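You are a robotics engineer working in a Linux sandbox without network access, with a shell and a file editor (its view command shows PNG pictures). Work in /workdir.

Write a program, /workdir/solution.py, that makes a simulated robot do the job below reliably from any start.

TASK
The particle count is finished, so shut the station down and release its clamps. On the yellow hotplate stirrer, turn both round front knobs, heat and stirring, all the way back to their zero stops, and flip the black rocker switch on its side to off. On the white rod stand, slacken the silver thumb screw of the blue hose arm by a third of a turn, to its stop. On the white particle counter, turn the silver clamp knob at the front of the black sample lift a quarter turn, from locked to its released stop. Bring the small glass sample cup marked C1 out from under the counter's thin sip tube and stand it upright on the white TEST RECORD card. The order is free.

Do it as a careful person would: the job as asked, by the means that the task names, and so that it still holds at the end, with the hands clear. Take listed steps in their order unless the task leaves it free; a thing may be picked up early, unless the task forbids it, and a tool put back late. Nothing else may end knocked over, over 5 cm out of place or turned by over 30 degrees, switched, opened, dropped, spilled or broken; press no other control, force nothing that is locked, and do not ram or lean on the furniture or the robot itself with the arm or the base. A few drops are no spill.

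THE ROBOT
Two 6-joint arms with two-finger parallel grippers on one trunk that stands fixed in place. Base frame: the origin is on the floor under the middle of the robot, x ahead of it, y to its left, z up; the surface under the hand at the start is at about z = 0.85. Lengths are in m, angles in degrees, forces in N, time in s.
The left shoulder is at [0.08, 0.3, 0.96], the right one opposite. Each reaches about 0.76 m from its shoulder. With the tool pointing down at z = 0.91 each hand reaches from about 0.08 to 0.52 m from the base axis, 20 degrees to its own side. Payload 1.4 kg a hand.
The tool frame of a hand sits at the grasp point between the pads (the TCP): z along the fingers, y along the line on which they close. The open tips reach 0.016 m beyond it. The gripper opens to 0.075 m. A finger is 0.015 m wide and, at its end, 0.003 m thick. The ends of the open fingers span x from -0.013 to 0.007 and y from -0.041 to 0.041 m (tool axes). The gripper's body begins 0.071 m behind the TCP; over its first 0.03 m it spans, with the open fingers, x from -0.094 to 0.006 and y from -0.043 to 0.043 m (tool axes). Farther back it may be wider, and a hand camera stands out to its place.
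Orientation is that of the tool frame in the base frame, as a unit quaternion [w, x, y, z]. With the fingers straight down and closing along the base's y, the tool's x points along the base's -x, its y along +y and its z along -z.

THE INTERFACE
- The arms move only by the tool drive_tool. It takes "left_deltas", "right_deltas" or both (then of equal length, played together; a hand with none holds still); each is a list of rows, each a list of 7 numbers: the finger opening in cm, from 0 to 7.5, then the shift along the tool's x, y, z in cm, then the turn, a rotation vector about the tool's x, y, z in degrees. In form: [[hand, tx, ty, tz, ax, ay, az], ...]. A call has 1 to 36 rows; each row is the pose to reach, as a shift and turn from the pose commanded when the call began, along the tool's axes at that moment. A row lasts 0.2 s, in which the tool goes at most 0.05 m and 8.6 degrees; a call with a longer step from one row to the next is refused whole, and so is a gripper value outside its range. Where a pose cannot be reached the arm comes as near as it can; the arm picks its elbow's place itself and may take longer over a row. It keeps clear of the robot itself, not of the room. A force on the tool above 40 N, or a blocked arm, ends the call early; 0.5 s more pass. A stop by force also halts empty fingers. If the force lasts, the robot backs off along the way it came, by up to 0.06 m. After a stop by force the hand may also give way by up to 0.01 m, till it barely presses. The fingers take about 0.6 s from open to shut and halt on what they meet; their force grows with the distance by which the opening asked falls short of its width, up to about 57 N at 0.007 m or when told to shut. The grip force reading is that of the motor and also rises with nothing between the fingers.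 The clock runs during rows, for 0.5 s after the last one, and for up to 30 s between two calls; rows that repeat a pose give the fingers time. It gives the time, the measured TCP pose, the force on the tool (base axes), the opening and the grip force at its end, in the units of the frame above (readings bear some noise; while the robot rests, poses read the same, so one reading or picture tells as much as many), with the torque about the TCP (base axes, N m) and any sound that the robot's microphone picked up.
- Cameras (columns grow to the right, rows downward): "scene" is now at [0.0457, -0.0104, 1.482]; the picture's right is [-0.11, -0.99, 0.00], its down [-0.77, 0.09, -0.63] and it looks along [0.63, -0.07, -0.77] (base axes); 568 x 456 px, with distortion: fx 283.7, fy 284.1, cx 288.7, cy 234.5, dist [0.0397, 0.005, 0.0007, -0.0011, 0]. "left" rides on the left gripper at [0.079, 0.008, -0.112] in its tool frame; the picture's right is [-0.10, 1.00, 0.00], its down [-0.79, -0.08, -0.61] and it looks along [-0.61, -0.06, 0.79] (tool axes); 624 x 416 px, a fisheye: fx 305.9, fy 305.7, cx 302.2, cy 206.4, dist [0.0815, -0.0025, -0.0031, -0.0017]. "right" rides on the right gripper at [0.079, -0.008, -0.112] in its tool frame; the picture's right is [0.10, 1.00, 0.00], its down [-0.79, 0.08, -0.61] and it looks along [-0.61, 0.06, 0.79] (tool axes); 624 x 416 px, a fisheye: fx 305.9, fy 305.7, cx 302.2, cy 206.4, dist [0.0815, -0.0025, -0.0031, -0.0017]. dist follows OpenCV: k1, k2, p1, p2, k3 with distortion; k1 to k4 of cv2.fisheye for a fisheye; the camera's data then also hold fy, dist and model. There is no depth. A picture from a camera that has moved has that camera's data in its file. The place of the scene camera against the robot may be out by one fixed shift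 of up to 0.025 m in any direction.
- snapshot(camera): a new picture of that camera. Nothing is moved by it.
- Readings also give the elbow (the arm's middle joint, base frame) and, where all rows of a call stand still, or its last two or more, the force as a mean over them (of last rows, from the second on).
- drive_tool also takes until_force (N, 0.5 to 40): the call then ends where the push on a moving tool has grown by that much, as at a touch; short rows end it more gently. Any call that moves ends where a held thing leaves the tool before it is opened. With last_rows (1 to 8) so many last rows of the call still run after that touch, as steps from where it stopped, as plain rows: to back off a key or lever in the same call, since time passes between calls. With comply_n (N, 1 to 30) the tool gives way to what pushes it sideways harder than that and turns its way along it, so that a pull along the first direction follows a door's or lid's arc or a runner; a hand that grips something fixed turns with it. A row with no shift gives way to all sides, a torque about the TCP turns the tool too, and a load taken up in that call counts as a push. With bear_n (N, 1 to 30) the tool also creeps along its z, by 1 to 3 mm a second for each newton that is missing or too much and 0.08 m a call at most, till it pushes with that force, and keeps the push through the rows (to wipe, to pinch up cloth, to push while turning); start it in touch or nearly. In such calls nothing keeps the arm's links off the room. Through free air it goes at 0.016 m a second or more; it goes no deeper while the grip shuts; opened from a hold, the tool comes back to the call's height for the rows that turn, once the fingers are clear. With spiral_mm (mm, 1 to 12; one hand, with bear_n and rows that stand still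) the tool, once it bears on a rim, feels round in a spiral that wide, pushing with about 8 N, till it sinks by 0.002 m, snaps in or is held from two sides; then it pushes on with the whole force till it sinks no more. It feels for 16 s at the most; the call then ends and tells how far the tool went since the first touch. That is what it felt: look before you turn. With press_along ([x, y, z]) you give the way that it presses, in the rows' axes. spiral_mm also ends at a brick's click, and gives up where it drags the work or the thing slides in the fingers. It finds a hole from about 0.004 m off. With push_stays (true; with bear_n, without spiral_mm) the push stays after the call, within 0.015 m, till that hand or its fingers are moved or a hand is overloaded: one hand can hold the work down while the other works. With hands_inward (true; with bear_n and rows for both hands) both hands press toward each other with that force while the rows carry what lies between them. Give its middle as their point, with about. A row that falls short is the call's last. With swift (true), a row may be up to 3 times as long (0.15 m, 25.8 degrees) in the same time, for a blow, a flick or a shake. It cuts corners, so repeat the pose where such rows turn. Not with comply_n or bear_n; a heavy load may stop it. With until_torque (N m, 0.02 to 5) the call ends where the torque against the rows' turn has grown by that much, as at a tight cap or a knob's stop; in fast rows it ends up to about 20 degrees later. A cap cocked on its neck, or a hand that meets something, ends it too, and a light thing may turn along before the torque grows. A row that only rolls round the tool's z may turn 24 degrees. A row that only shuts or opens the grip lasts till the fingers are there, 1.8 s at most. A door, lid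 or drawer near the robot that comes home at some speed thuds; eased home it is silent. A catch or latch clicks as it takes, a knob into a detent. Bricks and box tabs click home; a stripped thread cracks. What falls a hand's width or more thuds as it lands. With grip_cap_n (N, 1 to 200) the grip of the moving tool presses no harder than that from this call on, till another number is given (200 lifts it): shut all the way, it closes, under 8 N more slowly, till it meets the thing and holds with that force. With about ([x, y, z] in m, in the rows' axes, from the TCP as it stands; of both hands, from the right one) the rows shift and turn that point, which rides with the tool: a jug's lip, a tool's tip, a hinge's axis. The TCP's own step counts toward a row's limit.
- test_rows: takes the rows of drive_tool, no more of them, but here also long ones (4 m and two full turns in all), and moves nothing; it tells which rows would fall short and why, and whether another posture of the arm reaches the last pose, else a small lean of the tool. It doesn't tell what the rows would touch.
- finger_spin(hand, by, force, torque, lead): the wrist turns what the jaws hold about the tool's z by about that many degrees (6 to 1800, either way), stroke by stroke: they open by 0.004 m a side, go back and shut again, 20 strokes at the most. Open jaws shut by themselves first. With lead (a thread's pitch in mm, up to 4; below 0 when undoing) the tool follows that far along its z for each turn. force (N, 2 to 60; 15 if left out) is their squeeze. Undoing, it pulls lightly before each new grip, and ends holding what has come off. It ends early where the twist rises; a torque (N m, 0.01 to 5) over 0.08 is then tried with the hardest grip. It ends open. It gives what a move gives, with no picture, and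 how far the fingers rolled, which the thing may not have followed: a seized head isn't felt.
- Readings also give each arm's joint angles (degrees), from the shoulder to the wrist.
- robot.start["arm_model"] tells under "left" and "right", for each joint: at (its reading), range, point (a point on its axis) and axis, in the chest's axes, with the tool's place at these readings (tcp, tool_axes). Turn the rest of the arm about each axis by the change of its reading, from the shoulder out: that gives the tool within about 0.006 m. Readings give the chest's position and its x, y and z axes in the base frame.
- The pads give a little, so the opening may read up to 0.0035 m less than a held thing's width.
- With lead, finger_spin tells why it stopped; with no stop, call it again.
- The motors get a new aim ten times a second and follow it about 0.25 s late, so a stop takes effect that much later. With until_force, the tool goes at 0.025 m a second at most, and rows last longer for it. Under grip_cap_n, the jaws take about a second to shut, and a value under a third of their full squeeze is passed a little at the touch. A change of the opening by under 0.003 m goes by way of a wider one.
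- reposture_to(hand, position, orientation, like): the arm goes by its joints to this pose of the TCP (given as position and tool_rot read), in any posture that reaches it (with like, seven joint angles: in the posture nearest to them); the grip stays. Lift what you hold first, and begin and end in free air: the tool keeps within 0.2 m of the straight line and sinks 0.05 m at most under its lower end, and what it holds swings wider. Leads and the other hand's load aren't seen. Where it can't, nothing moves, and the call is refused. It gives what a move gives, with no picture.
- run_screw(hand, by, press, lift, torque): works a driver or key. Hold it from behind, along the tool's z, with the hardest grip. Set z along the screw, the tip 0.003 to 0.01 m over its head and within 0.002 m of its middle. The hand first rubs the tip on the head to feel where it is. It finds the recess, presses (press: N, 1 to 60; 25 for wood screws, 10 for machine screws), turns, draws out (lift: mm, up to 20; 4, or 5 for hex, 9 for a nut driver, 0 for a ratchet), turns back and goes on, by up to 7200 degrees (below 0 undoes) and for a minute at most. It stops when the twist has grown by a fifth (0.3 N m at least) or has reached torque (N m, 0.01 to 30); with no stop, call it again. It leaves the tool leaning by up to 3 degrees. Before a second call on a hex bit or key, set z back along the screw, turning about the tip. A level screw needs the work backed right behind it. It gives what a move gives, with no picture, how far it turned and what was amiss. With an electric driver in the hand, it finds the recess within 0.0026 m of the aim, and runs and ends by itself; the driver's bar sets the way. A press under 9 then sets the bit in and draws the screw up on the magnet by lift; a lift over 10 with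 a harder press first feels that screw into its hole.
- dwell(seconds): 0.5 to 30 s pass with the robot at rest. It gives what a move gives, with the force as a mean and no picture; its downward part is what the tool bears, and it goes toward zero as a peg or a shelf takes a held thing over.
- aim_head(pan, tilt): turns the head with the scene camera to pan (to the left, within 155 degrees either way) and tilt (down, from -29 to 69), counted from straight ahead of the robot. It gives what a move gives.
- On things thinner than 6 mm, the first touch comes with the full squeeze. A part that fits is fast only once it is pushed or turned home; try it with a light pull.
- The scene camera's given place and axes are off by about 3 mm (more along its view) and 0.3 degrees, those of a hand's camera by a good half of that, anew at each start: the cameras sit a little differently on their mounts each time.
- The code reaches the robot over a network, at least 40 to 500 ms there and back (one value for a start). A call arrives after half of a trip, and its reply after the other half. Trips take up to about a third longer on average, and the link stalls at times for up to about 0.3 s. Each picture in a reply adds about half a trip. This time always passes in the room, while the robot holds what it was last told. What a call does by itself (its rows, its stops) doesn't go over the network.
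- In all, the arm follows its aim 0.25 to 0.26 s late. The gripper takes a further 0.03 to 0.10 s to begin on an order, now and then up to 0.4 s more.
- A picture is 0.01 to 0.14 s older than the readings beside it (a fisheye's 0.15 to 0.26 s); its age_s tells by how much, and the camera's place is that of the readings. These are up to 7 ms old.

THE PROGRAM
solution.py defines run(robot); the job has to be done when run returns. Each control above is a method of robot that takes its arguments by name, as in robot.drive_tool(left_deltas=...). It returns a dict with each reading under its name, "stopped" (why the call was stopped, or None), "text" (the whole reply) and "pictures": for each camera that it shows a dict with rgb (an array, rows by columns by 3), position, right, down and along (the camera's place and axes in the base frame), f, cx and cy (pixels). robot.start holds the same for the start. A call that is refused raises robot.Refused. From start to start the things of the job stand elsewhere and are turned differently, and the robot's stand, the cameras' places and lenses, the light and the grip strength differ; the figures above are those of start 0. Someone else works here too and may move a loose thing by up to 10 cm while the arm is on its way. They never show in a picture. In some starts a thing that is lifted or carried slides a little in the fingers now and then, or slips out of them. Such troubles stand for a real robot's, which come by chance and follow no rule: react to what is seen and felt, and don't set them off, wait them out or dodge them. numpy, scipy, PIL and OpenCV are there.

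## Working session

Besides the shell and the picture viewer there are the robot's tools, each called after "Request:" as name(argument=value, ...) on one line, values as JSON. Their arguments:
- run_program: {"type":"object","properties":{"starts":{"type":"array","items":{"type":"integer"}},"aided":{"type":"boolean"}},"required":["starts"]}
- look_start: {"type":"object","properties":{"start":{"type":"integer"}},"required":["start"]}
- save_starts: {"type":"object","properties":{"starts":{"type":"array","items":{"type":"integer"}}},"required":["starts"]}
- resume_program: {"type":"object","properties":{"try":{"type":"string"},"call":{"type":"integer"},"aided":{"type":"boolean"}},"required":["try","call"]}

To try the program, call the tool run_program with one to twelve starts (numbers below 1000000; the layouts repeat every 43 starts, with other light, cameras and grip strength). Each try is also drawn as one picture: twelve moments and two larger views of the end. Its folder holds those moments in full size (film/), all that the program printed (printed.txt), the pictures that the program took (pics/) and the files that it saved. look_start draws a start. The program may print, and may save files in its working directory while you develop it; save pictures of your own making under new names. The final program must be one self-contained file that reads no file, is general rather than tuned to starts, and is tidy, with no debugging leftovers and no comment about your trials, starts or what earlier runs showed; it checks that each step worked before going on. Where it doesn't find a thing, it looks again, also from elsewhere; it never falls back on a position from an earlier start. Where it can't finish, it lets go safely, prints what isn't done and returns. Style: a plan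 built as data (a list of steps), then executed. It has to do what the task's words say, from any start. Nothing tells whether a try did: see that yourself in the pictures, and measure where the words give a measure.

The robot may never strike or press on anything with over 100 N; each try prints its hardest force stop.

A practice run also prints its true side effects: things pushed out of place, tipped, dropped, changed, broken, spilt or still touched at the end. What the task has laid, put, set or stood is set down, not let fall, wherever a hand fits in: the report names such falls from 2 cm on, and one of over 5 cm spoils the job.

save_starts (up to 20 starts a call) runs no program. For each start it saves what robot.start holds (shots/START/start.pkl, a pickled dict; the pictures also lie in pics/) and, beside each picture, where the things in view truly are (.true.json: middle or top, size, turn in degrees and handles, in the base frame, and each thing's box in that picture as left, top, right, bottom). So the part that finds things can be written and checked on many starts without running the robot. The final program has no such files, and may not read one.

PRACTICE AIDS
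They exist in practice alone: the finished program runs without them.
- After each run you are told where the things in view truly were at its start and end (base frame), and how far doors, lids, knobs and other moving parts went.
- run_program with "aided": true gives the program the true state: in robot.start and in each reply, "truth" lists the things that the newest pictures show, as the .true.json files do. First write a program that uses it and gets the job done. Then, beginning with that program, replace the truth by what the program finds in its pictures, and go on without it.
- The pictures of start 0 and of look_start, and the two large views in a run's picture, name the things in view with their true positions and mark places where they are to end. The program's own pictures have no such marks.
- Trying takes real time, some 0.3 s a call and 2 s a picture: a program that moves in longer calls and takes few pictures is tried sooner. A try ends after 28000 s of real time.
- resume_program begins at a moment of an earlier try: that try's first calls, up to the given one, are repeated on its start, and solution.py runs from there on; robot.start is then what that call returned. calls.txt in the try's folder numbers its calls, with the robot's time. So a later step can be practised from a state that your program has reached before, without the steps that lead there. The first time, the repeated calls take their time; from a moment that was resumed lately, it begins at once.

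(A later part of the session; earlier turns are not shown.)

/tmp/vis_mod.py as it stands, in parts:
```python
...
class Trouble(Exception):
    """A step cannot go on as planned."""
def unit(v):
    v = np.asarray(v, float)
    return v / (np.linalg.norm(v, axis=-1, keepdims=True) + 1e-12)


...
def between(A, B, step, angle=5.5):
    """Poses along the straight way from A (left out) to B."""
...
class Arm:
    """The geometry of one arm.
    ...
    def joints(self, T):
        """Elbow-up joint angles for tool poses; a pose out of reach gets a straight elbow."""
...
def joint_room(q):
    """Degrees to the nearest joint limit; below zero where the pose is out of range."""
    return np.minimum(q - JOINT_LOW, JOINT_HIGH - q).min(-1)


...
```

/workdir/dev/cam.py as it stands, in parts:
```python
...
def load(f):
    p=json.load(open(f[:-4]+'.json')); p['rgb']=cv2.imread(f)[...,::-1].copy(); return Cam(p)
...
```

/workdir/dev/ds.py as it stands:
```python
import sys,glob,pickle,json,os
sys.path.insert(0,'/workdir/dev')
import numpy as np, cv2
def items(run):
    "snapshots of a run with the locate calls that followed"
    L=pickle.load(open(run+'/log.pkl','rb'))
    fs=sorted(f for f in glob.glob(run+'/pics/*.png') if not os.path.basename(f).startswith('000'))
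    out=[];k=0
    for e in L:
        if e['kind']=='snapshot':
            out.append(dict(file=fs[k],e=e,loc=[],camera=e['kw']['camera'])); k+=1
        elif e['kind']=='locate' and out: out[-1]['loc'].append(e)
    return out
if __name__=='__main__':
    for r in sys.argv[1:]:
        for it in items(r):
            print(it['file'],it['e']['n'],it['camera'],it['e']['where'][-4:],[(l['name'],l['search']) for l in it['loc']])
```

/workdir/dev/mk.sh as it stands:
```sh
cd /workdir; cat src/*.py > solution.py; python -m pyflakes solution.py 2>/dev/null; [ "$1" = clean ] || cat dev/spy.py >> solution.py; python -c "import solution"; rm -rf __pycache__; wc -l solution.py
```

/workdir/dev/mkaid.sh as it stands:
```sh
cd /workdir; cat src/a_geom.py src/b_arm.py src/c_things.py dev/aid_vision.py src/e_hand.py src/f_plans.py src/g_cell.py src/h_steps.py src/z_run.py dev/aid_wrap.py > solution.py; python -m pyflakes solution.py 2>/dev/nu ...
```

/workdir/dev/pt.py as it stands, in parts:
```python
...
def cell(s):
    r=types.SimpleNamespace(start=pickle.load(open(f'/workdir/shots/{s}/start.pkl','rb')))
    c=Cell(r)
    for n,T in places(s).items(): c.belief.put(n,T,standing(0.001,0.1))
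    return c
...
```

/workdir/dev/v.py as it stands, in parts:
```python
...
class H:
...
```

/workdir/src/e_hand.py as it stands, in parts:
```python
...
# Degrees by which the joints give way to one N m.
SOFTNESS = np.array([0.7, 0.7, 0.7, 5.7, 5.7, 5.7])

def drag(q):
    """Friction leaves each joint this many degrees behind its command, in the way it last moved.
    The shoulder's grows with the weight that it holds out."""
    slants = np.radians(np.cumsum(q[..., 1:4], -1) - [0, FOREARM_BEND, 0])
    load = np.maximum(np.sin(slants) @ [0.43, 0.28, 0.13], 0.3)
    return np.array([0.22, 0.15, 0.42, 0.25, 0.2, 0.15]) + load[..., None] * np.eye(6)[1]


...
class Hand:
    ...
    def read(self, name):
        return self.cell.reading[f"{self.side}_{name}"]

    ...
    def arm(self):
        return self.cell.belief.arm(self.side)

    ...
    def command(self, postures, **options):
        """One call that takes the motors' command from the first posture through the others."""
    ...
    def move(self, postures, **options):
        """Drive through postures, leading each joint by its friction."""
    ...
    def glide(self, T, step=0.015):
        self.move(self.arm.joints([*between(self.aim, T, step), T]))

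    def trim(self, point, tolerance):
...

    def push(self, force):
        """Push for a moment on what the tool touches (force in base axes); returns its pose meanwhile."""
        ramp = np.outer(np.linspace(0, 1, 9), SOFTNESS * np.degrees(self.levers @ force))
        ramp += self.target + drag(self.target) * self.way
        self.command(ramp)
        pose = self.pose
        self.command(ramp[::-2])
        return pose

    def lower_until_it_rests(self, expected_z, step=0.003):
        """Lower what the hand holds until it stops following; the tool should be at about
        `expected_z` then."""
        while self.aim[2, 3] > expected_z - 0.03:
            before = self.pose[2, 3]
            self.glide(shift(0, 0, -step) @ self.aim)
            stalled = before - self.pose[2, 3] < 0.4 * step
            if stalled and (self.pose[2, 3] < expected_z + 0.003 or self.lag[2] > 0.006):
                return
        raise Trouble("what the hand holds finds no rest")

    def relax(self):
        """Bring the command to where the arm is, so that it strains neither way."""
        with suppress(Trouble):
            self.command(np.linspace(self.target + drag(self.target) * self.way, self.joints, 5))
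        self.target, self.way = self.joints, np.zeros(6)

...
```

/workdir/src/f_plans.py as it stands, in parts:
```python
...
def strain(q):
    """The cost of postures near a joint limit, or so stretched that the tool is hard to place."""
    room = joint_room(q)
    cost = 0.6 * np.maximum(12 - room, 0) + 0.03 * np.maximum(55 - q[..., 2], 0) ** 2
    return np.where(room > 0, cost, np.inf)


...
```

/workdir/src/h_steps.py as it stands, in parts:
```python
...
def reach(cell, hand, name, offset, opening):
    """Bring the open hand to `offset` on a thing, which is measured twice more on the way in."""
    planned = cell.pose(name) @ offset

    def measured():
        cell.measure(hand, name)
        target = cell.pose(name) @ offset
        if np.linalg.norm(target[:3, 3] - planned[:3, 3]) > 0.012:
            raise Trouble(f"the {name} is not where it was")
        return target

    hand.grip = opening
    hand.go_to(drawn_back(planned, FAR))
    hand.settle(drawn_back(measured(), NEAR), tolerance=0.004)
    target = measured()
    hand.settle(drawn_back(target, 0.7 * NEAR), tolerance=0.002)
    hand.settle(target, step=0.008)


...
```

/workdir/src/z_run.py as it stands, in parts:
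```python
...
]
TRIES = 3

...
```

```bash
cd /workdir && cat > dev/tp.py <<'EOF'
from v import *
import sys
for run in sys.argv[1:]:
    L=[e for e in pickle.load(open(run+'/log.pkl','rb')) if e['kind']=='drive_tool']
    print(run); side='right' if 'right_deltas' in [e for e in L if 'push' in e['where']][0]['kw'] else 'left'; A=Arm(side)
    T={t['name']:t for e in L for t in e['out'].get('truth') or []}
    a,b=np.array(T['heat knob']['centre']),np.array(T['stirring knob']['centre']); y=unit(a-b); R=np.c_[np.cross(y,Z),y,Z]
    for i,e in enumerate(L):
        if 'push' in e['where'] and 'push' not in L[i-1]['where']:
            P=[H(x['out'],side).pose for x in L[i-3:i+3]]; p=[np.round(1000*(x[:3,3]-P[0][:3,3])@R,1) for x in P]
            sw=[t['now'] for x in L[i:i+3] for t in x['out']['truth'] if 'switch' in t['name']]
            print(e['n'],'relax',p[1],'in',p[2],'push',p[3],'off',p[4],'dq',np.round(A.joints(P[3])-A.joints(P[2]),1),sw)
EOF
python dev/tp.py runs/028_start223 runs/028_start231 runs/028_start220 runs/028_start216
```

```text
runs/028_start223
60 relax [ 0.2  0.5 -0.3] in [ -7.9 -12.2  -0.4] push [ -6.7 -20.   12.8] off [ -8.  -16.6   6.4] dq [-0.6  0.  -0.8 -1.7 -0.3 -0.4] [2.7, 2.7, 2.7]
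66 relax [-1.7 -0.3 -3.4] in [-10.1 -13.7  -2.5] push [ -7.2 -15.3   4. ] off [ -8.1 -13.9   0.6] dq [-0.1  0.  -0.1 -1.6 -0.6 -0.1] [-5.5, -7.2, -7.2]
72 relax [-0.6 -0.8  0.9] in [ -9.3 -13.5   0.2] push [ -8.8 -19.7   9.2] off [ -8.2 -17.5   7.3] dq [-0.6 -0.1 -0.1 -2.  -0.7 -0.2] [-13.0, -13.0, -12.4]
83 relax [-0.2  0.1 -1. ] in [ -8.6 -13.7  -0.6] push [ -8.  -20.4   9.9] off [ -9.1 -18.8   5.5] dq [-0.6 -0.1 -0.2 -2.1 -0.5 -0.3] [-13.0, -13.0, -12.8]
89 relax [-0.3 -0.4 -0.1] in [ -9.9 -14.5  -1.3] push [ -7.2 -17.5   7.1] off [ -8.3 -18.4   7.2] dq [-0.2 -0.  -0.  -2.2 -0.5 -0.1] [-13.0, -13.0, -12.1]
96 relax [ 0.1 -1.2  2.2] in [ -9.1 -14.3   0.2] push [ -8.6 -20.8  10.1] off [ -7.9 -17.9   6.7] dq [-0.5 -0.1 -0.1 -2.1 -0.3 -0.1] [-13.0, -13.0, -12.5]
103 relax [ 0.8 -0.5  2.3] in [ -8.3 -13.4   1.1] push [ -9.5 -21.6   9.6] off [ -7.9 -17.7   7.5] dq [-0.7 -0.1  0.2 -2.4 -0.3 -0.1] [-13.0, -13.0, -12.4]
113 relax [ 0.1 -1.1  2.4] in [ -8.9 -15.4   2.9] push [ -8.8 -21.4  11.3] off [ -9.  -18.8   7.2] dq [-0.4 -0.   0.1 -2.3 -0.2 -0.3] [-12.9, -12.9, -10.6]
runs/028_start231
57 relax [ 0.6  2.2 -0.3] in [ -0.3 -12.1  -1. ] push [  3.7 -22.   11. ] off [  2.9 -15.3   8. ] dq [-1.  -0.2 -1.3 -0.4 -0.2 -0.4] [-13.0, -13.0, -12.1]
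65 relax [0.3 1.1 1.7] in [  0.8 -13.7   2.7] push [  4.  -21.4  10.1] off [  3.6 -15.8   9.1] dq [-0.8 -0.1 -0.2 -1.6 -0.3 -0.1] [-13.0, -13.0, -13.0]
75 relax [-0.7 -1.2 -1.5] in [ -1.4 -14.4  -1.8] push [  3.  -19.    8.4] off [  1.2 -15.4   4.3] dq [-0.5 -0.2 -0.9 -0.8 -0.5 -0.1] [-13.0, -13.0, -13.0]
82 relax [-0.6 -1.2 -1.5] in [ -3.5 -14.7  -6.9] push [  2.7 -19.1   4. ] off [  2.2 -15.4   2.4] dq [-0.6 -0.2 -0.9 -1.3 -1.  -0.2] [-13.0, -13.0, -13.0]
90 relax [0.4 0.5 1.9] in [ -0.1 -14.9   2.9] push [  2.5 -20.9   6.1] off [  2.7 -16.4   5.3] dq [-0.7 -0.1 -0.  -1.  -0.9  0.1] [-13.0, -13.0, -13.0]
99 relax [ 0.5 -0.7 -0.1] in [ -1.  -16.   -0.7] push [  3.8 -21.2   6.1] off [  3.1 -16.8   4.6] dq [-0.6 -0.  -0.1 -2.4 -0.8 -0.4] [-13.0, -13.0, -13.0]
105 relax [ 0.6 -0.9  2.1] in [ -1.6 -15.9  -1.4] push [  0.5 -21.9   2.5] off [  0.6 -16.5   0.5] dq [-0.6  0.  -0.2 -1.2 -0.2 -0. ] [-13.0, -13.0, -13.0]
runs/028_start220
55 relax [1. 1. 4.] in [  0.7 -13.3  -0.6] push [  2.7 -20.3   5. ] off [  2.8 -14.8   4.7] dq [-0.6  0.1 -0.9 -0.  -0.1 -0.3] [8.4, 7.6, 7.6]
65 relax [-0.  -0.8 -0.2] in [ -0.7 -14.6  -2.3] push [ -0.3 -22.1  -0.4] off [  0.1 -16.5  -0.7] dq [-0.6 -0.1  0.1 -0.4 -0.1 -0. ] [6.3, 5.3, 5.3]
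71 relax [-0.3  0.5 -0.9] in [ -1.4 -13.5  -7.4] push [  1.6 -22.7  -1.3] off [  1.3 -17.6   0.1] dq [-0.9 -0.  -0.7 -0.4 -0.7 -0.1] [-13.0, -13.0, -13.0]
78 relax [-0.2 -0.2  1. ] in [  0.2 -14.1  -0.8] push [  1.3 -24.5   0.4] off [  1.4 -18.5   1.9] dq [-0.9 -0.1  0.1 -0.4 -0.5 -0.2] [-13.0, -13.0, -13.0]
runs/028_start216
61 relax [ 0.2  0.3 -0.5] in [  6.8 -14.1  -2.2] push [  9.9 -16.3  -0.6] off [  8.4 -13.2  -2.1] dq [-0.4  0.  -0.2 -0.3 -0.6 -0.3] [7.0, 5.7, 5.7]
67 relax [-0.8 -2.4 -2.6] in [  3.6 -14.7  -5.3] push [  5.3 -18.9  -7. ] off [  4.6 -16.2  -7. ] dq [-0.4  0.5 -1.2  1.8 -0.   0.6] [6.2, 6.3, 6.3]
77 relax [-1.1 -0.7 -3.1] in [  4.8 -12.4  -0.9] push [  8.7 -15.7   1.1] off [  7.8 -12.9   0.8] dq [-0.5  0.2 -0.7 -0.  -0.6 -0.2] [-10.2, -10.2, -10.2]
85 relax [-1.2 -0.6 -3. ] in [  4.9 -12.2  -0.3] push [  6.1 -15.2  -0.3] off [  5.4 -12.4  -1.7] dq [-0.3 -0.2  0.2  0.1 -0.1  0.1] [-9.0, -8.9, -8.9]
91 relax [0.5 1.3 0.1] in [  4.8 -11.4  -1.4] push [  7.3 -14.2   0.9] off [  7.2 -11.3   0.9] dq [-0.3  0.4 -1.3  0.8 -0.2  0.2] [-10.5, -10.5, -10.4]
```

```bash
cd /workdir && python - <<'EOF'
p='src/e_hand.py'; s=open(p).read()
s=s.replace("SOFTNESS = np.array([0.7, 0.7, 0.7, 5.7, 5.7, 5.7])","SOFTNESS = np.array([0.7, 0.7, 0.7, 1.4, 5.7, 5.7])")
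a=s.index("    def push(self"); b=s.index("    def lower_until_it_rests")
s=s[:a]+'''    def push(self, force):
        """Push for a moment on what the tool touches (force in base axes); returns its pose meanwhile."""
        before, self.target = self.target, self.target + SOFTNESS * np.degrees(self.levers @ force)
        self.command(np.linspace(before, self.target, 9) + drag(before) * self.way)
        pose = self.pose
        self.relax()
        return pose

'''+s[b:]
s=s.replace('''        self.move(self.arm.joints([*between(self.aim, T, step), T]))
''','''        postures = self.arm.joints([*between(self.aim, T, step), T])
        if joint_room(postures[-1]) < -2:
            raise Trouble(f"the {self.side} arm does not reach so far")
        self.move(postures)
''')
open(p,'w').write(s)
p='src/h_steps.py'; s=open(p).read()
s=s.replace('''        if np.linalg.norm(target[:3, 3] - planned[:3, 3]) > 0.012:
''','''        if (np.linalg.norm(target[:3, 3] - planned[:3, 3]) > 0.012
                or strain(hand.arm.joints(target)) > planned_strain + 8):
''')
s=s.replace('''    planned = cell.pose(name) @ offset

''','''    planned = cell.pose(name) @ offset
    planned_strain = strain(hand.arm.joints(planned))

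''')
open(p,'w').write(s)
p='src/z_run.py'; s=open(p).read()
s=s.replace("TRIES = 3","TRIES = 4")
open(p,'w').write(s)
EOF
sh dev/mk.sh
```

```text
1909 solution.py
```

Request:
run_program(starts=[266,274,280,259,275,284,296,261], aided=true)

```text
start 266: the program ran to its end; ended at 409 s after 249 calls; force stops 0; side effects: none; picture: runs/029_start266/film.png
truly, at the start (base frame, m): heat knob middle [0.548, -0.159, 0.901], turned to 120.0 degrees (shut 0.0, open 270.0); stirring knob middle [0.551, -0.243, 0.901], turned to 135.0 degrees (shut 0.0, open 270.0); stirrer power switch middle [0.675, -0.089, 0.902], turned to 13.0 degrees (shut -13.0, open 13.0); arm thumb screw middle [0.655, -0.358, 1.152], turned to 0.0 degrees (shut 0.0, open 120.0); sample cup middle [0.59, -0.62, 0.892], turned 81.0 degrees; test record card middle [0.392, -0.496, 0.851], turned -87.0 degrees; hotplate stirrer middle [0.699, -0.194, 0.9], turned -87.0 degrees; tube stand middle [0.755, -0.398, 1.21], turned -90.0 degrees; big beaker middle [0.726, -0.184, 1.03], turned -38.0 degrees; blue hose arm middle [0.686, -0.325, 1.165], turned to 0.0 degrees (shut 0.0, open 110.0); sample lift middle [0.584, -0.702, 0.884], slid to -0.0 (shut 0.0, open 0.035)
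truly, at the end (base frame, m): heat knob middle [0.548, -0.159, 0.901], turned to 0.0 degrees (shut 0.0, open 270.0); stirring knob middle [0.551, -0.243, 0.901], turned to 0.0 degrees (shut 0.0, open 270.0); stirrer power switch middle [0.676, -0.089, 0.902], turned to -13.0 degrees (shut -13.0, open 13.0); arm thumb screw middle [0.655, -0.358, 1.084], turned to 120.0 degrees (shut 0.0, open 120.0); lift clamp knob middle [0.543, -0.744, 0.902], turned to 90.0 degrees (shut 0.0, open 90.0); sample cup middle [0.39, -0.496, 0.87], turned 81.0 degrees; test record card middle [0.393, -0.496, 0.851], turned -88.0 degrees; blue hose arm middle [0.685, -0.325, 1.097], turned to -0.0 degrees (shut 0.0, open 110.0)
truly, parts that move: heat knob turns from 0 (shut) to 270 (open) degrees: 120 at the start, -0 to 120.1 on the way, 0 at the end; stirring knob turns from 0 (shut) to 270 (open) degrees: 135 at the start, -0 to 135 on the way, 0 at the end; stirrer power switch turns from -13 (shut) to 13 (open) degrees: 13 at the start, -13 to 13 on the way, -13 at the end; arm thumb screw turns from 0 (shut) to 120 (open) degrees: 0 at the start, 0 to 120 on the way, 120 at the end; blue hose arm turns from 0 (shut) to 110 (open) degrees: 0 at the start, 0 to 3.4 on the way, -0 at the end; sample lift slides from 0 (shut) to 35 (open) mm: -0 at the start, -0 to -0 on the way, -0 at the end; lift clamp knob turns from 0 (shut) to 90 (open) degrees: 0 at the start, 0 to 90 on the way, 90 at the end; boss sleeve slides from -250 (shut) to 300 (open) mm: -0 at the start, -67.6 to -0 on the way, -67.6 at the end

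start 274: the program ran to its end; ended at 404 s after 248 calls; force stops 0; side effects: none; picture: runs/029_start274/film.png
truly, at the start (base frame, m): heat knob middle [0.598, 0.191, 0.901], turned to 120.0 degrees (shut 0.0, open 270.0); stirring knob middle [0.601, 0.107, 0.901], turned to 135.0 degrees (shut 0.0, open 270.0); arm thumb screw middle [0.705, -0.008, 1.152], turned to 0.0 degrees (shut 0.0, open 120.0); sample cup middle [0.617, -0.336, 0.892], turned 86.0 degrees; test record card middle [0.468, -0.006, 0.851], turned 94.0 degrees; sample lift middle [0.634, -0.352, 0.884], slid to -0.0 (shut 0.0, open 0.035); control key middle [0.563, -0.542, 0.873], slid to -0.0 (shut 0.0, open 0.003); shift key middle [0.583, -0.549, 0.874], slid to -0.0 (shut 0.0, open 0.003); function key middle [0.566, -0.563, 0.873], slid to -0.0 (shut 0.0, open 0.003); caps lock key middle [0.601, -0.541, 0.876], slid to -0.0 (shut 0.0, open 0.003); tab key middle [0.62, -0.537, 0.878], slid to -0.0 (shut 0.0, open 0.003); system key middle [0.568, -0.582, 0.873], slid to -0.0 (shut 0.0, open 0.003); grave key middle [0.638, -0.53, 0.88], slid to -0.0 (shut 0.0, open 0.003); letter z key middle [0.587, -0.579, 0.874], slid to -0.0 (shut 0.0, open 0.003); letter a key middle [0.604, -0.567, 0.876], slid to -0.0 (shut 0.0, open 0.003); escape key middle [0.655, -0.527, 0.882], slid to -0.0 (shut 0.0, open 0.003)
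truly, at the end (base frame, m): heat knob middle [0.598, 0.191, 0.901], turned to 0.0 degrees (shut 0.0, open 270.0); stirring knob middle [0.601, 0.107, 0.901], turned to 0.0 degrees (shut 0.0, open 270.0); stirrer power switch middle [0.726, 0.261, 0.902], turned to -13.0 degrees (shut -13.0, open 13.0); arm thumb screw middle [0.705, -0.008, 1.084], turned to 120.0 degrees (shut 0.0, open 120.0); lift clamp knob middle [0.593, -0.394, 0.902], turned to 90.0 degrees (shut 0.0, open 90.0); sample cup middle [0.466, -0.008, 0.87], turned 86.0 degrees; test record card middle [0.469, -0.005, 0.851], turned 94.0 degrees; control key middle [0.563, -0.542, 0.873], slid to -0.0 (shut 0.0, open 0.003); function key middle [0.566, -0.563, 0.873], slid to -0.0 (shut 0.0, open 0.003); shift key middle [0.583, -0.549, 0.874], slid to -0.0 (shut 0.0, open 0.003); system key middle [0.568, -0.582, 0.873], slid to -0.0 (shut 0.0, open 0.003); caps lock key middle [0.601, -0.541, 0.876], slid to -0.0 (shut 0.0, open 0.003); sample lift middle [0.634, -0.352, 0.884], slid to -0.0 (shut 0.0, open 0.035); alt key middle [0.571, -0.6, 0.873], slid to -0.0 (shut 0.0, open 0.003); letter z key middle [0.587, -0.579, 0.874], slid to -0.0 (shut 0.0, open 0.003); letter a key middle [0.604, -0.567, 0.876], slid to -0.0 (shut 0.0, open 0.003)
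truly, parts that move: heat knob turns from 0 (shut) to 270 (open) degrees: 120 at the start, -0 to 120 on the way, 0 at the end; stirring knob turns from 0 (shut) to 270 (open) degrees: 135 at the start, -0 to 135 on the way, 0 at the end; arm thumb screw turns from 0 (shut) to 120 (open) degrees: 0 at the start, 0 to 120 on the way, 120 at the end; sample lift slides from 0 (shut) to 35 (open) mm: -0 at the start, -0 to -0 on the way, -0 at the end; control key slides from 0 (shut) to 3 (open) mm: -0 at the start, -0 to -0 on the way, -0 at the end; shift key slides from 0 (shut) to 3 (open) mm: -0 at the start, -0 to -0 on the way, -0 at the end; function key slides from 0 (shut) to 3 (open) mm: -0 at the start, -0 to -0 on the way, -0 at the end; caps lock key slides from 0 (shut) to 3 (open) mm: -0 at the start, -0 to -0 on the way, -0 at the end

start 280: the program ran to its end; ended at 432 s after 257 calls; force stops 0; side effects: none; picture: runs/029_start280/film.png
truly, at the start (base frame, m): heat knob middle [0.648, 0.141, 0.901], turned to 120.0 degrees (shut 0.0, open 270.0); stirring knob middle [0.651, 0.057, 0.901], turned to 135.0 degrees (shut 0.0, open 270.0); arm thumb screw middle [0.755, -0.058, 1.152], turned to 0.0 degrees (shut 0.0, open 120.0); lift clamp knob middle [0.643, -0.444, 0.902], turned to 0.0 degrees (shut 0.0, open 90.0); sample cup middle [0.668, -0.383, 0.892], turned 65.0 degrees; test record card middle [0.534, -0.269, 0.851], turned -143.0 degrees; sample lift middle [0.684, -0.402, 0.884], slid to -0.0 (shut 0.0, open 0.035); control key middle [0.613, -0.592, 0.873], slid to -0.0 (shut 0.0, open 0.003); shift key middle [0.633, -0.599, 0.874], slid to -0.0 (shut 0.0, open 0.003); function key middle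 [0.616, -0.613, 0.873], slid to -0.0 (shut 0.0, open 0.003); caps lock key middle [0.651, -0.591, 0.876], slid to -0.0 (shut 0.0, open 0.003); tab key middle [0.67, -0.587, 0.878], slid to -0.0 (shut 0.0, open 0.003); system key middle [0.618, -0.632, 0.873], slid to -0.0 (shut 0.0, open 0.003); grave key middle [0.688, -0.58, 0.88], slid to -0.0 (shut 0.0, open 0.003); letter z key middle [0.637, -0.629, 0.874], slid to -0.0 (shut 0.0, open 0.003); letter a key middle [0.654, -0.617, 0.876], slid to -0.0 (shut 0.0, open 0.003)
truly, at the end (base frame, m): heat knob middle [0.648, 0.141, 0.901], turned to 0.0 degrees (shut 0.0, open 270.0); stirring knob middle [0.651, 0.057, 0.901], turned to 0.0 degrees (shut 0.0, open 270.0); arm thumb screw middle [0.757, -0.054, 1.078], turned to 120.0 degrees (shut 0.0, open 120.0); lift clamp knob middle [0.643, -0.444, 0.902], turned to 90.0 degrees (shut 0.0, open 90.0); sample cup middle [0.541, -0.268, 0.87], turned 65.0 degrees; test record card middle [0.537, -0.269, 0.851], turned -143.0 degrees
truly, parts that move: heat knob turns from 0 (shut) to 270 (open) degrees: 120 at the start, -0 to 120.1 on the way, 0 at the end; stirring knob turns from 0 (shut) to 270 (open) degrees: 135 at the start, -0 to 135 on the way, 0 at the end; arm thumb screw turns from 0 (shut) to 120 (open) degrees: 0 at the start, 0 to 120 on the way, 120 at the end; lift clamp knob turns from 0 (shut) to 90 (open) degrees: 0 at the start, 0 to 90 on the way, 90 at the end; sample lift slides from 0 (shut) to 35 (open) mm: -0 at the start, -0 to -0 on the way, -0 at the end; control key slides from 0 (shut) to 3 (open) mm: -0 at the start, -0 to -0 on the way, -0 at the end; shift key slides from 0 (shut) to 3 (open) mm: -0 at the start, -0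 to -0 on the way, -0 at the end; function key slides from 0 (shut) to 3 (open) mm: -0 at the start, -0 to -0 on the way, -0 at the end

start 259: the program ran to its end; ended at 348 s after 216 calls; force stops 0; side effects: none; picture: runs/029_start259/film.png
truly, at the start (base frame, m): heat knob middle [0.558, -0.499, 0.901], turned to 120.0 degrees (shut 0.0, open 270.0); stirring knob middle [0.501, -0.561, 0.901], turned to 135.0 degrees (shut 0.0, open 270.0); arm thumb screw middle [0.493, -0.717, 1.152], turned to 0.0 degrees (shut 0.0, open 120.0); lift clamp knob middle [0.141, -0.91, 0.902], turned to 0.0 degrees (shut 0.0, open 90.0); sample cup middle [0.209, -0.864, 0.892], turned -146.0 degrees; test record card middle [0.216, -0.66, 0.851], turned -62.0 degrees; sample lift middle [0.199, -0.909, 0.884], slid to -0.0 (shut 0.0, open 0.035); tube stand middle [0.535, -0.815, 1.21], turned -135.0 degrees; shift key middle [0.024, -1.012, 0.874], slid to -0.0 (shut 0.0, open 0.003); caps lock key middle [0.042, -1.02, 0.876], slid to -0.0 (shut 0.0, open 0.003); tote lid middle [0.332, -0.863, 0.539], turned -135.0 degrees
truly, at the end (base frame, m): heat knob middle [0.558, -0.499, 0.901], turned to 0.0 degrees (shut 0.0, open 270.0); stirring knob middle [0.501, -0.561, 0.901], turned to 0.0 degrees (shut 0.0, open 270.0); arm thumb screw middle [0.493, -0.716, 1.084], turned to 120.0 degrees (shut 0.0, open 120.0); lift clamp knob middle [0.141, -0.91, 0.902], turned to 90.0 degrees (shut 0.0, open 90.0); sample cup middle [0.215, -0.658, 0.87], turned -146.0 degrees; test record card middle [0.217, -0.662, 0.851], turned -62.0 degrees; blue hose arm middle [0.538, -0.714, 1.097], turned to -0.0 degrees (shut 0.0, open 110.0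)
truly, parts that move: heat knob turns from 0 (shut) to 270 (open) degrees: 120 at the start, -0 to 120.2 on the way, 0 at the end; stirring knob turns from 0 (shut) to 270 (open) degrees: 135 at the start, -0 to 135.1 on the way, 0 at the end; arm thumb screw turns from 0 (shut) to 120 (open) degrees: 0 at the start, 0 to 120 on the way, 120 at the end; lift clamp knob turns from 0 (shut) to 90 (open) degrees: 0 at the start, 0 to 90 on the way, 90 at the end; sample lift slides from 0 (shut) to 35 (open) mm: -0 at the start, -0 to -0 on the way, -0 at the end; shift key slides from 0 (shut) to 3 (open) mm: -0 at the start, -0 to -0 on the way, -0 at the end; caps lock key slides from 0 (shut) to 3 (open) mm: -0 at the start, -0 to -0 on the way, -0 at the end; blue hose arm turns from 0 (shut) to 110 (open) degrees: 0 at the start, 0 to 3.1 on the way, -0 at the end

start 275: the program ran to its end; ended at 429 s after 241 calls; force stops 0; side effects: none; picture: runs/029_start275/film.png
truly, at the start (base frame, m): heat knob middle [0.548, 0.141, 0.901], turned to 120.0 degrees (shut 0.0, open 270.0); stirring knob middle [0.551, 0.057, 0.901], turned to 135.0 degrees (shut 0.0, open 270.0); arm thumb screw middle [0.655, -0.058, 1.152], turned to 0.0 degrees (shut 0.0, open 120.0); lift clamp knob middle [0.543, -0.444, 0.902], turned to 0.0 degrees (shut 0.0, open 90.0); sample cup middle [0.589, -0.341, 0.892], turned -48.0 degrees; test record card middle [0.409, -0.07, 0.851], turned 45.0 degrees; sample lift middle [0.584, -0.402, 0.884], slid to -0.0 (shut 0.0, open 0.035); control key middle [0.513, -0.592, 0.873], slid to -0.0 (shut 0.0, open 0.003); shift key middle [0.533, -0.599, 0.874], slid to -0.0 (shut 0.0, open 0.003); caps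 lock key middle [0.551, -0.591, 0.876], slid to -0.0 (shut 0.0, open 0.003); function key middle [0.516, -0.613, 0.873], slid to -0.0 (shut 0.0, open 0.003); tab key middle [0.57, -0.587, 0.878], slid to -0.0 (shut 0.0, open 0.003); grave key middle [0.588, -0.58, 0.88], slid to -0.0 (shut 0.0, open 0.003); escape key middle [0.605, -0.577, 0.882], slid to -0.0 (shut 0.0, open 0.003); system key middle [0.518, -0.632, 0.873], slid to -0.0 (shut 0.0, open 0.003); letter a key middle [0.554, -0.617, 0.876], slid to -0.0 (shut 0.0, open 0.003)
truly, at the end (base frame, m): heat knob middle [0.548, 0.141, 0.901], turned to 0.0 degrees (shut 0.0, open 270.0); stirring knob middle [0.551, 0.057, 0.901], turned to 0.1 degrees (shut 0.0, open 270.0); arm thumb screw middle [0.656, -0.057, 1.082], turned to 120.0 degrees (shut 0.0, open 120.0); lift clamp knob middle [0.543, -0.444, 0.902], turned to 90.0 degrees (shut 0.0, open 90.0); sample cup middle [0.408, -0.069, 0.87], turned -48.0 degrees; test record card middle [0.41, -0.069, 0.851], turned 45.0 degrees; sample lift middle [0.584, -0.402, 0.884], slid to -0.0 (shut 0.0, open 0.035); control key middle [0.513, -0.592, 0.873], slid to -0.0 (shut 0.0, open 0.003); function key middle [0.516, -0.613, 0.873], slid to -0.0 (shut 0.0, open 0.003); shift key middle [0.533, -0.599, 0.874], slid to -0.0 (shut 0.0, open 0.003); caps lock key middle [0.551, -0.591, 0.876], slid to -0.0 (shut 0.0, open 0.003); system key middle [0.518, -0.632, 0.873], slid to -0.0 (shut 0.0, open 0.003); letter z key middle [0.537, -0.629, 0.874], slid to -0.0 (shut 0.0, open 0.003); tab key middle [0.57, -0.587, 0.878], slid to -0.0 (shut 0.0, open 0.003); alt key middle [0.521, -0.65, 0.873], slid to -0.0 (shut 0.0, open 0.003); letter a key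 middle [0.554, -0.617, 0.876], slid to -0.0 (shut 0.0, open 0.003)
truly, parts that move: heat knob turns from 0 (shut) to 270 (open) degrees: 120 at the start, -0 to 120 on the way, 0 at the end; stirring knob turns from 0 (shut) to 270 (open) degrees: 135 at the start, -0 to 135 on the way, 0.1 at the end; arm thumb screw turns from 0 (shut) to 120 (open) degrees: 0 at the start, 0 to 120 on the way, 120 at the end; lift clamp knob turns from 0 (shut) to 90 (open) degrees: 0 at the start, 0 to 90 on the way, 90 at the end; sample lift slides from 0 (shut) to 35 (open) mm: -0 at the start, -0 to -0 on the way, -0 at the end; control key slides from 0 (shut) to 3 (open) mm: -0 at the start, -0 to -0 on the way, -0 at the end; shift key slides from 0 (shut) to 3 (open) mm: -0 at the start, -0 to -0 on the way, -0 at the end; caps lock key slides from 0 (shut) to 3 (open) mm: -0 at the start, -0 to -0 on the way, -0 at the end

start 284: the program ran to its end; ended at 421 s after 251 calls; force stops 0; side effects: none; picture: runs/029_start284/film.png
truly, at the start (base frame, m): heat knob middle [0.548, 0.141, 0.901], turned to 120.0 degrees (shut 0.0, open 270.0); stirring knob middle [0.551, 0.057, 0.901], turned to 135.0 degrees (shut 0.0, open 270.0); arm thumb screw middle [0.655, -0.058, 1.152], turned to 0.0 degrees (shut 0.0, open 120.0); lift clamp knob middle [0.543, -0.444, 0.902], turned to 0.0 degrees (shut 0.0, open 90.0); sample cup middle [0.592, -0.362, 0.892], turned 91.0 degrees; test record card middle [0.414, -0.192, 0.851], turned -117.0 degrees; sample lift middle [0.584, -0.402, 0.884], slid to -0.0 (shut 0.0, open 0.035); control key middle [0.513, -0.592, 0.873], slid to -0.0 (shut 0.0, open 0.003); shift key middle [0.533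, -0.599, 0.874], slid to -0.0 (shut 0.0, open 0.003); caps lock key middle [0.551, -0.591, 0.876], slid to -0.0 (shut 0.0, open 0.003); function key middle [0.516, -0.613, 0.873], slid to -0.0 (shut 0.0, open 0.003); tab key middle [0.57, -0.587, 0.878], slid to -0.0 (shut 0.0, open 0.003); grave key middle [0.588, -0.58, 0.88], slid to -0.0 (shut 0.0, open 0.003); escape key middle [0.605, -0.577, 0.882], slid to -0.0 (shut 0.0, open 0.003); system key middle [0.518, -0.632, 0.873], slid to -0.0 (shut 0.0, open 0.003); letter a key middle [0.554, -0.617, 0.876], slid to -0.0 (shut 0.0, open 0.003)
truly, at the end (base frame, m): heat knob middle [0.548, 0.141, 0.901], turned to 0.0 degrees (shut 0.0, open 270.0); stirring knob middle [0.551, 0.057, 0.901], turned to 0.0 degrees (shut 0.0, open 270.0); arm thumb screw middle [0.655, -0.058, 1.084], turned to 120.0 degrees (shut 0.0, open 120.0); lift clamp knob middle [0.543, -0.444, 0.902], turned to 90.0 degrees (shut 0.0, open 90.0); sample cup middle [0.415, -0.189, 0.87], turned 91.0 degrees; test record card middle [0.415, -0.191, 0.851], turned -117.0 degrees; sample lift middle [0.584, -0.402, 0.884], slid to -0.0 (shut 0.0, open 0.035); control key middle [0.513, -0.592, 0.873], slid to -0.0 (shut 0.0, open 0.003); function key middle [0.516, -0.613, 0.873], slid to -0.0 (shut 0.0, open 0.003); shift key middle [0.533, -0.599, 0.874], slid to -0.0 (shut 0.0, open 0.003); caps lock key middle [0.551, -0.591, 0.876], slid to -0.0 (shut 0.0, open 0.003); system key middle [0.518, -0.632, 0.873], slid to -0.0 (shut 0.0, open 0.003); letter z key middle [0.537, -0.629, 0.874], slid to -0.0 (shut 0.0, open 0.003); tab key middle [0.57, -0.587, 0.878], slid to -0.0 (shut 0.0, open 0.003); alt key middle [0.521, -0.65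, 0.873], slid to -0.0 (shut 0.0, open 0.003); letter a key middle [0.554, -0.617, 0.876], slid to -0.0 (shut 0.0, open 0.003)
truly, parts that move: heat knob turns from 0 (shut) to 270 (open) degrees: 120 at the start, -0 to 120 on the way, 0 at the end; stirring knob turns from 0 (shut) to 270 (open) degrees: 135 at the start, -0 to 135.8 on the way, 0 at the end; arm thumb screw turns from 0 (shut) to 120 (open) degrees: 0 at the start, 0 to 120 on the way, 120 at the end; lift clamp knob turns from 0 (shut) to 90 (open) degrees: 0 at the start, 0 to 90 on the way, 90 at the end; sample lift slides from 0 (shut) to 35 (open) mm: -0 at the start, -0 to -0 on the way, -0 at the end; control key slides from 0 (shut) to 3 (open) mm: -0 at the start, -0 to -0 on the way, -0 at the end; shift key slides from 0 (shut) to 3 (open) mm: -0 at the start, -0 to -0 on the way, -0 at the end; caps lock key slides from 0 (shut) to 3 (open) mm: -0 at the start, -0 to -0 on the way, -0 at the end

start 296: the program ran to its end; ended at 398 s after 238 calls; force stops 0; side effects: none; picture: runs/029_start296/film.png
truly, at the start (base frame, m): heat knob middle [0.548, 0.141, 0.901], turned to 120.0 degrees (shut 0.0, open 270.0); stirring knob middle [0.551, 0.057, 0.901], turned to 135.0 degrees (shut 0.0, open 270.0); arm thumb screw middle [0.655, -0.058, 1.152], turned to 0.0 degrees (shut 0.0, open 120.0); lift clamp knob middle [0.543, -0.444, 0.902], turned to 0.0 degrees (shut 0.0, open 90.0); sample cup middle [0.582, -0.356, 0.892], turned -157.0 degrees; test record card middle [0.439, -0.179, 0.851], turned 65.0 degrees; sample lift middle [0.584, -0.402, 0.884], slid to -0.0 (shut 0.0, open 0.035); control key middle [0.513, -0.592, 0.873],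 slid to -0.0 (shut 0.0, open 0.003); shift key middle [0.533, -0.599, 0.874], slid to -0.0 (shut 0.0, open 0.003); caps lock key middle [0.551, -0.591, 0.876], slid to -0.0 (shut 0.0, open 0.003); tab key middle [0.57, -0.587, 0.878], slid to -0.0 (shut 0.0, open 0.003); function key middle [0.516, -0.613, 0.873], slid to -0.0 (shut 0.0, open 0.003); grave key middle [0.588, -0.58, 0.88], slid to -0.0 (shut 0.0, open 0.003); escape key middle [0.605, -0.577, 0.882], slid to -0.0 (shut 0.0, open 0.003); system key middle [0.518, -0.632, 0.873], slid to -0.0 (shut 0.0, open 0.003); letter a key middle [0.554, -0.617, 0.876], slid to -0.0 (shut 0.0, open 0.003)
truly, at the end (base frame, m): heat knob middle [0.548, 0.141, 0.901], turned to 0.0 degrees (shut 0.0, open 270.0); stirring knob middle [0.551, 0.057, 0.901], turned to 0.0 degrees (shut 0.0, open 270.0); arm thumb screw middle [0.655, -0.058, 1.084], turned to 119.8 degrees (shut 0.0, open 120.0); lift clamp knob middle [0.543, -0.444, 0.902], turned to 89.9 degrees (shut 0.0, open 90.0); sample cup middle [0.438, -0.176, 0.87], turned -158.0 degrees; test record card middle [0.442, -0.178, 0.851], turned 65.0 degrees; sample lift middle [0.584, -0.402, 0.884], slid to -0.0 (shut 0.0, open 0.035); control key middle [0.513, -0.592, 0.873], slid to -0.0 (shut 0.0, open 0.003); function key middle [0.516, -0.613, 0.873], slid to -0.0 (shut 0.0, open 0.003); shift key middle [0.533, -0.599, 0.874], slid to -0.0 (shut 0.0, open 0.003); caps lock key middle [0.551, -0.591, 0.876], slid to -0.0 (shut 0.0, open 0.003); system key middle [0.518, -0.632, 0.873], slid to -0.0 (shut 0.0, open 0.003); tab key middle [0.57, -0.587, 0.878], slid to -0.0 (shut 0.0, open 0.003); letter z key middle [0.537, -0.629, 0.874], slid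 to -0.0 (shut 0.0, open 0.003); alt key middle [0.521, -0.65, 0.873], slid to -0.0 (shut 0.0, open 0.003); letter a key middle [0.554, -0.617, 0.876], slid to -0.0 (shut 0.0, open 0.003)
truly, parts that move: heat knob turns from 0 (shut) to 270 (open) degrees: 120 at the start, -0 to 120 on the way, 0 at the end; stirring knob turns from 0 (shut) to 270 (open) degrees: 135 at the start, -0 to 135 on the way, 0 at the end; arm thumb screw turns from 0 (shut) to 120 (open) degrees: 0 at the start, 0 to 120 on the way, 119.8 at the end; lift clamp knob turns from 0 (shut) to 90 (open) degrees: 0 at the start, 0 to 90 on the way, 89.9 at the end; sample lift slides from 0 (shut) to 35 (open) mm: -0 at the start, -0 to -0 on the way, -0 at the end; control key slides from 0 (shut) to 3 (open) mm: -0 at the start, -0 to -0 on the way, -0 at the end; shift key slides from 0 (shut) to 3 (open) mm: -0 at the start, -0 to -0 on the way, -0 at the end; caps lock key slides from 0 (shut) to 3 (open) mm: -0 at the start, -0 to -0 on the way, -0 at the end

start 261: the program ran to its end; ended at 356 s after 204 calls; force stops 0; side effects: none; picture: runs/029_start261/film.png
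truly, at the start (base frame, m): heat knob middle [0.598, 0.141, 0.901], turned to 120.0 degrees (shut 0.0, open 270.0); stirring knob middle [0.601, 0.057, 0.901], turned to 135.0 degrees (shut 0.0, open 270.0); arm thumb screw middle [0.705, -0.058, 1.152], turned to 0.0 degrees (shut 0.0, open 120.0); lift clamp knob middle [0.593, -0.444, 0.902], turned to 0.0 degrees (shut 0.0, open 90.0); sample cup middle [0.64, -0.331, 0.892], turned 44.0 degrees; test record card middle [0.538, -0.183, 0.851], turned 145.0 degrees; sample lift middle [0.634, -0.402, 0.884], slid to -0.0 (shut 0.0, open 0.035); control key middle [0.563, -0.592, 0.873], slid to -0.0 (shut 0.0, open 0.003); shift key middle [0.583, -0.599, 0.874], slid to -0.0 (shut 0.0, open 0.003); function key middle [0.566, -0.613, 0.873], slid to -0.0 (shut 0.0, open 0.003); caps lock key middle [0.601, -0.591, 0.876], slid to -0.0 (shut 0.0, open 0.003); tab key middle [0.62, -0.587, 0.878], slid to -0.0 (shut 0.0, open 0.003); grave key middle [0.638, -0.58, 0.88], slid to -0.0 (shut 0.0, open 0.003); system key middle [0.568, -0.632, 0.873], slid to -0.0 (shut 0.0, open 0.003); escape key middle [0.655, -0.577, 0.882], slid to -0.0 (shut 0.0, open 0.003); letter a key middle [0.604, -0.617, 0.876], slid to -0.0 (shut 0.0, open 0.003)
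truly, at the end (base frame, m): heat knob middle [0.598, 0.141, 0.901], turned to 0.0 degrees (shut 0.0, open 270.0); stirring knob middle [0.601, 0.057, 0.901], turned to 0.1 degrees (shut 0.0, open 270.0); arm thumb screw middle [0.705, -0.058, 1.086], turned to 120.0 degrees (shut 0.0, open 120.0); lift clamp knob middle [0.593, -0.444, 0.902], turned to 90.0 degrees (shut 0.0, open 90.0); sample cup middle [0.539, -0.182, 0.87], turned 43.0 degrees; test record card middle [0.54, -0.183, 0.851], turned 145.0 degrees; control key middle [0.563, -0.592, 0.873], slid to -0.0 (shut 0.0, open 0.003); sample lift middle [0.634, -0.402, 0.884], slid to -0.0 (shut 0.0, open 0.035); function key middle [0.566, -0.613, 0.873], slid to -0.0 (shut 0.0, open 0.003); shift key middle [0.583, -0.599, 0.874], slid to -0.0 (shut 0.0, open 0.003); system key middle [0.568, -0.632, 0.873], slid to -0.0 (shut 0.0, open 0.003); caps lock key middle [0.601, -0.591, 0.876], slid to -0.0 (shut 0.0, open 0.003)
truly, parts that move: heat knob turns from 0 (shut) to 270 (open) degrees: 120 at the start, -0 to 120.3 on the way, 0 at the end; stirring knob turns from 0 (shut) to 270 (open) degrees: 135 at the start, -0 to 135 on the way, 0.1 at the end; arm thumb screw turns from 0 (shut) to 120 (open) degrees: 0 at the start, 0 to 120 on the way, 120 at the end; lift clamp knob turns from 0 (shut) to 90 (open) degrees: 0 at the start, 0 to 90 on the way, 90 at the end; sample lift slides from 0 (shut) to 35 (open) mm: -0 at the start, -0 to -0 on the way, -0 at the end; control key slides from 0 (shut) to 3 (open) mm: -0 at the start, -0 to -0 on the way, -0 at the end; shift key slides from 0 (shut) to 3 (open) mm: -0 at the start, -0 to -0 on the way, -0 at the end; function key slides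 from 0 (shut) to 3 (open) mm: -0 at the start, -0 to -0 on the way, -0 at the end
```

```bash
cd /workdir; python dev/sm.py runs/029_*
```

```text
== runs/029_start259 switch [(12, 13.0), (61, 12.2), (66, -7.2), (73, -8.6), (82, -10.8), (91, -5.4), (93, -6.9), (101, -10.0)]
   [6 stand BAD 0.25] 9:ptr 122.6; 24: heat 135.2 T; 27:ptr -1.8; 30:ptr 133.0; 43: stirring 146.4 T; 46:ptr 2.6; [49 hotplate BAD 0.34] 62:tap T(12.2); 68:tap T(-7.3); 75:tap F(-8.6); 84:tap T(-10.8); 93:tap F(-6.9); 103:tap T(-9.9); 107:lit F; 147: thumb screw 133.1 T; [156 card BAD 0.08] 156:on F [ 177.8 -102.7 24.6]; 156:haul r card; 191:on T [-3.7 -0.4 0.7]; 204: clamp 104.1 F; 207:star 90.2; 213:on T [-3.2 1.6 0.8];
   worst settle lags [(10.8, 94), (6.4, 51), (5.5, 69)] trims [6, 4, 3, 3]
== runs/029_start261 switch [(12, 13.0), (54, 12.1), (55, -13.0)]
   9:ptr 120.1; 25: heat 133.4 T; 28:ptr 1.2; 31:ptr 133.3; 44: stirring 147.4 F; 47:ptr 2.4; 57:tap T(-13.0); 64:tap T(-13.0); 70:tap T(-13.0); 76:tap T(-13.0); 80:lit F; 120: thumb screw 132.4 T; [129 card BAD 0.08] 129:on F [-169.2 66. 22.2]; 129:haul r card; 163:on T [ 0.5 -0.5 1.1]; 176: clamp 85.3 F; 179:star 86.3; 192: clamp 23.6 T; 195:star 90.4; 201:on T [ 1.6 -1.8 0.5];
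   worst settle lags [(2.9, 13), (2.6, 183), (2.6, 17)] trims [3, 1, 1]
== runs/029_start266 switch [(1, 13.0), (58, 4.3), (64, -7.6), (71, -13.0)]
   9:ptr 121.2; 22: heat 135.1 F; 25:ptr 0.2; 28:ptr 134.5; 43: stirring 147.9 T; 46:ptr 0.8; 60:tap F(4.4); 66:tap F(-7.8); 73:tap T(-13.0); 79:tap T(-13.0); 86:tap F(-13.0); 92:tap T(-13.0); 97:lit F; 138: thumb screw 133.0 T; [147 card BAD 0.13] 147:on F [132. 193.6 24. ]; 147:haul r card; 181:on T [ 1.2 -2.5 1.6]; 201: clamp 74.7 F; 204:star 74.1; 221: clamp 9.5 F; 224:star 83.3; 237: clamp 23.8 F; 240:star 90.0; 246:on T [-0.7 -1.8 1.1];
   worst settle lags [(7.1, 158), (5.2, 80), (4.5, 214)] trims [5, 2, 2, 2]
== runs/029_start274 switch [(12, 13.0), (52, 10.6), (53, 9.2), (58, -13.0), (60, -12.3), (64, -13.0)]
   9:ptr 118.7; 22: heat 131.8 T; 25:ptr 0.1; 28:ptr 133.8; 41: stirring 147.2 T; 44:ptr 2.5; 54:tap T(9.2); 60:tap F(-12.3); 66:tap T(-13.0); 74:tap F(-12.4); 83:tap T(-13.0); 91:tap F(-13.0); 98:tap T(-13.0); 102:lit F; 136: thumb screw 131.9 T; [146 card BAD 0.11] 146:on F [-336.8 -123.8 22.2]; 146:haul r detour; 173:on F [-297.5 -113.5 21.7]; 173:haul r card; 206:on T [-3.8 2.2 0.8]; 219: clamp 84.8 F; 222:star 85.5; 236: clamp 23.5 T; 239:star 90.1; 245:on T [-3.1 3.8 0.4];
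   worst settle lags [(8.3, 75), (6.0, 84), (4.1, 92)] trims [4, 3, 2, 2]
== runs/029_start275 switch [(12, 13.0), (61, -13.0), (75, -8.3), (79, -9.3)]
   9:ptr 120.6; 29: heat 132.6 T; 32:ptr -0.1; 35:ptr 133.0; 50: stirring 145.9 T; 53:ptr 2.0; 63:tap T(-13.0); 69:tap T(-13.0); 75:tap T(-8.3); 81:tap T(-9.3); 85:lit F; 127: thumb screw 132.8 T; [136 card BAD 0.06] 136:on F [ -67. -320.7 23. ]; 136:haul r detour; 161:on F [ -91.1 -300.5 22.5]; 161:haul r card; 198:on T [-1.3 0.4 1.7]; 212: clamp 85.0 F; 215:star 85.0; 229: clamp 23.5 T; 232:star 90.2; 238:on T [-0.8 2. 0.8];
   worst settle lags [(4.2, 202), (3.9, 21), (3.6, 16)] trims [4, 3, 3, 2]
== runs/029_start280 switch [(12, 13.0), (70, 12.3), (71, -13.0)]
   9:ptr 121.3; 22: heat 135.0 F; 25:ptr -0.0; 28:ptr 132.2; 42: stirring 109.9 F; 45:ptr 27.1; 60: stirring 40.6 T; 63:ptr 2.5; [66 hotplate BAD 0.15] 73:tap T(-13.0); 80:tap F(-13.0); 90:tap T(-13.0); 97:tap T(-13.0); 103:tap T(-13.0); 107:lit F; 
   114 TROUBLE the stand is not where it was @ slacken_screw>turn_dial>reach>measured
   150: thumb screw 60.0 F; 166: thumb screw 73.6 T; [175 card BAD 0.11] 175:on F [-40.2 170.3 23.4]; 175:haul r card; 215:on T [-2.7 2.3 0.2]; 228: clamp 85.5 F; 231:star 85.9; 245: clamp 24.0 F; 248:star 90.1; 254:on T [-3.7 0.4 -0.1];
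   worst settle lags [(3.6, 81), (3.3, 122), (3.2, 190)] trims [4, 2, 2, 2]
== runs/029_start284 switch [(12, 13.0), (62, -13.0)]
   9:ptr 121.7; 27: heat 134.6 T; 30:ptr 0.1; 33:ptr 132.6; 51: stirring 145.2 T; 54:ptr 1.5; 64:tap T(-13.0); 71:tap T(-13.0); 79:tap T(-13.0); 85:tap T(-13.0); 89:lit F; 129: thumb screw 133.7 F; 145: thumb screw 23.3 T; [154 card BAD 0.07] 154:on F [ 74.4 236.1 22.7]; 154:haul r detour; 176:on F [ 76.3 195.9 23. ]; 176:haul r card; 210:on T [-1.3 -1.1 1.6]; 223: clamp 85.1 F; 226:star 85.4; 239: clamp 23.8 F; 242:star 90.2; 248:on T [-2.1 -2.2 0.6];
   worst settle lags [(4.9, 13), (4.0, 17), (3.3, 187)] trims [5, 3, 2, 2]
== runs/029_start296 switch [(12, 13.0), (60, -13.0)]
   9:ptr 122.4; 25: heat 134.8 T; 28:ptr -0.0; 31:ptr 133.4; 47: stirring 146.4 T; 50:ptr 3.3; 62:tap T(-13.0); 70:tap T(-13.0); 77:tap T(-13.0); 83:tap T(-13.0); 87:lit F; 128: thumb screw 133.3 T; [137 card BAD 0.05] 137:on F [-104.4 -203.9 22.9]; 137:haul r detour; 160:on F [-109.2 -175.7 22.8]; 160:haul r card; 193:on T [-0.4 3.7 0.9]; 207: clamp 85.3 F; 210:star 86.6; 226: clamp 24.0 F; 229:star 90.3; 235:on T [ 0.4 4.4 -0.6];
   worst settle lags [(4.0, 54), (3.4, 63), (3.3, 71)] trims [3, 3, 2, 2]
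```

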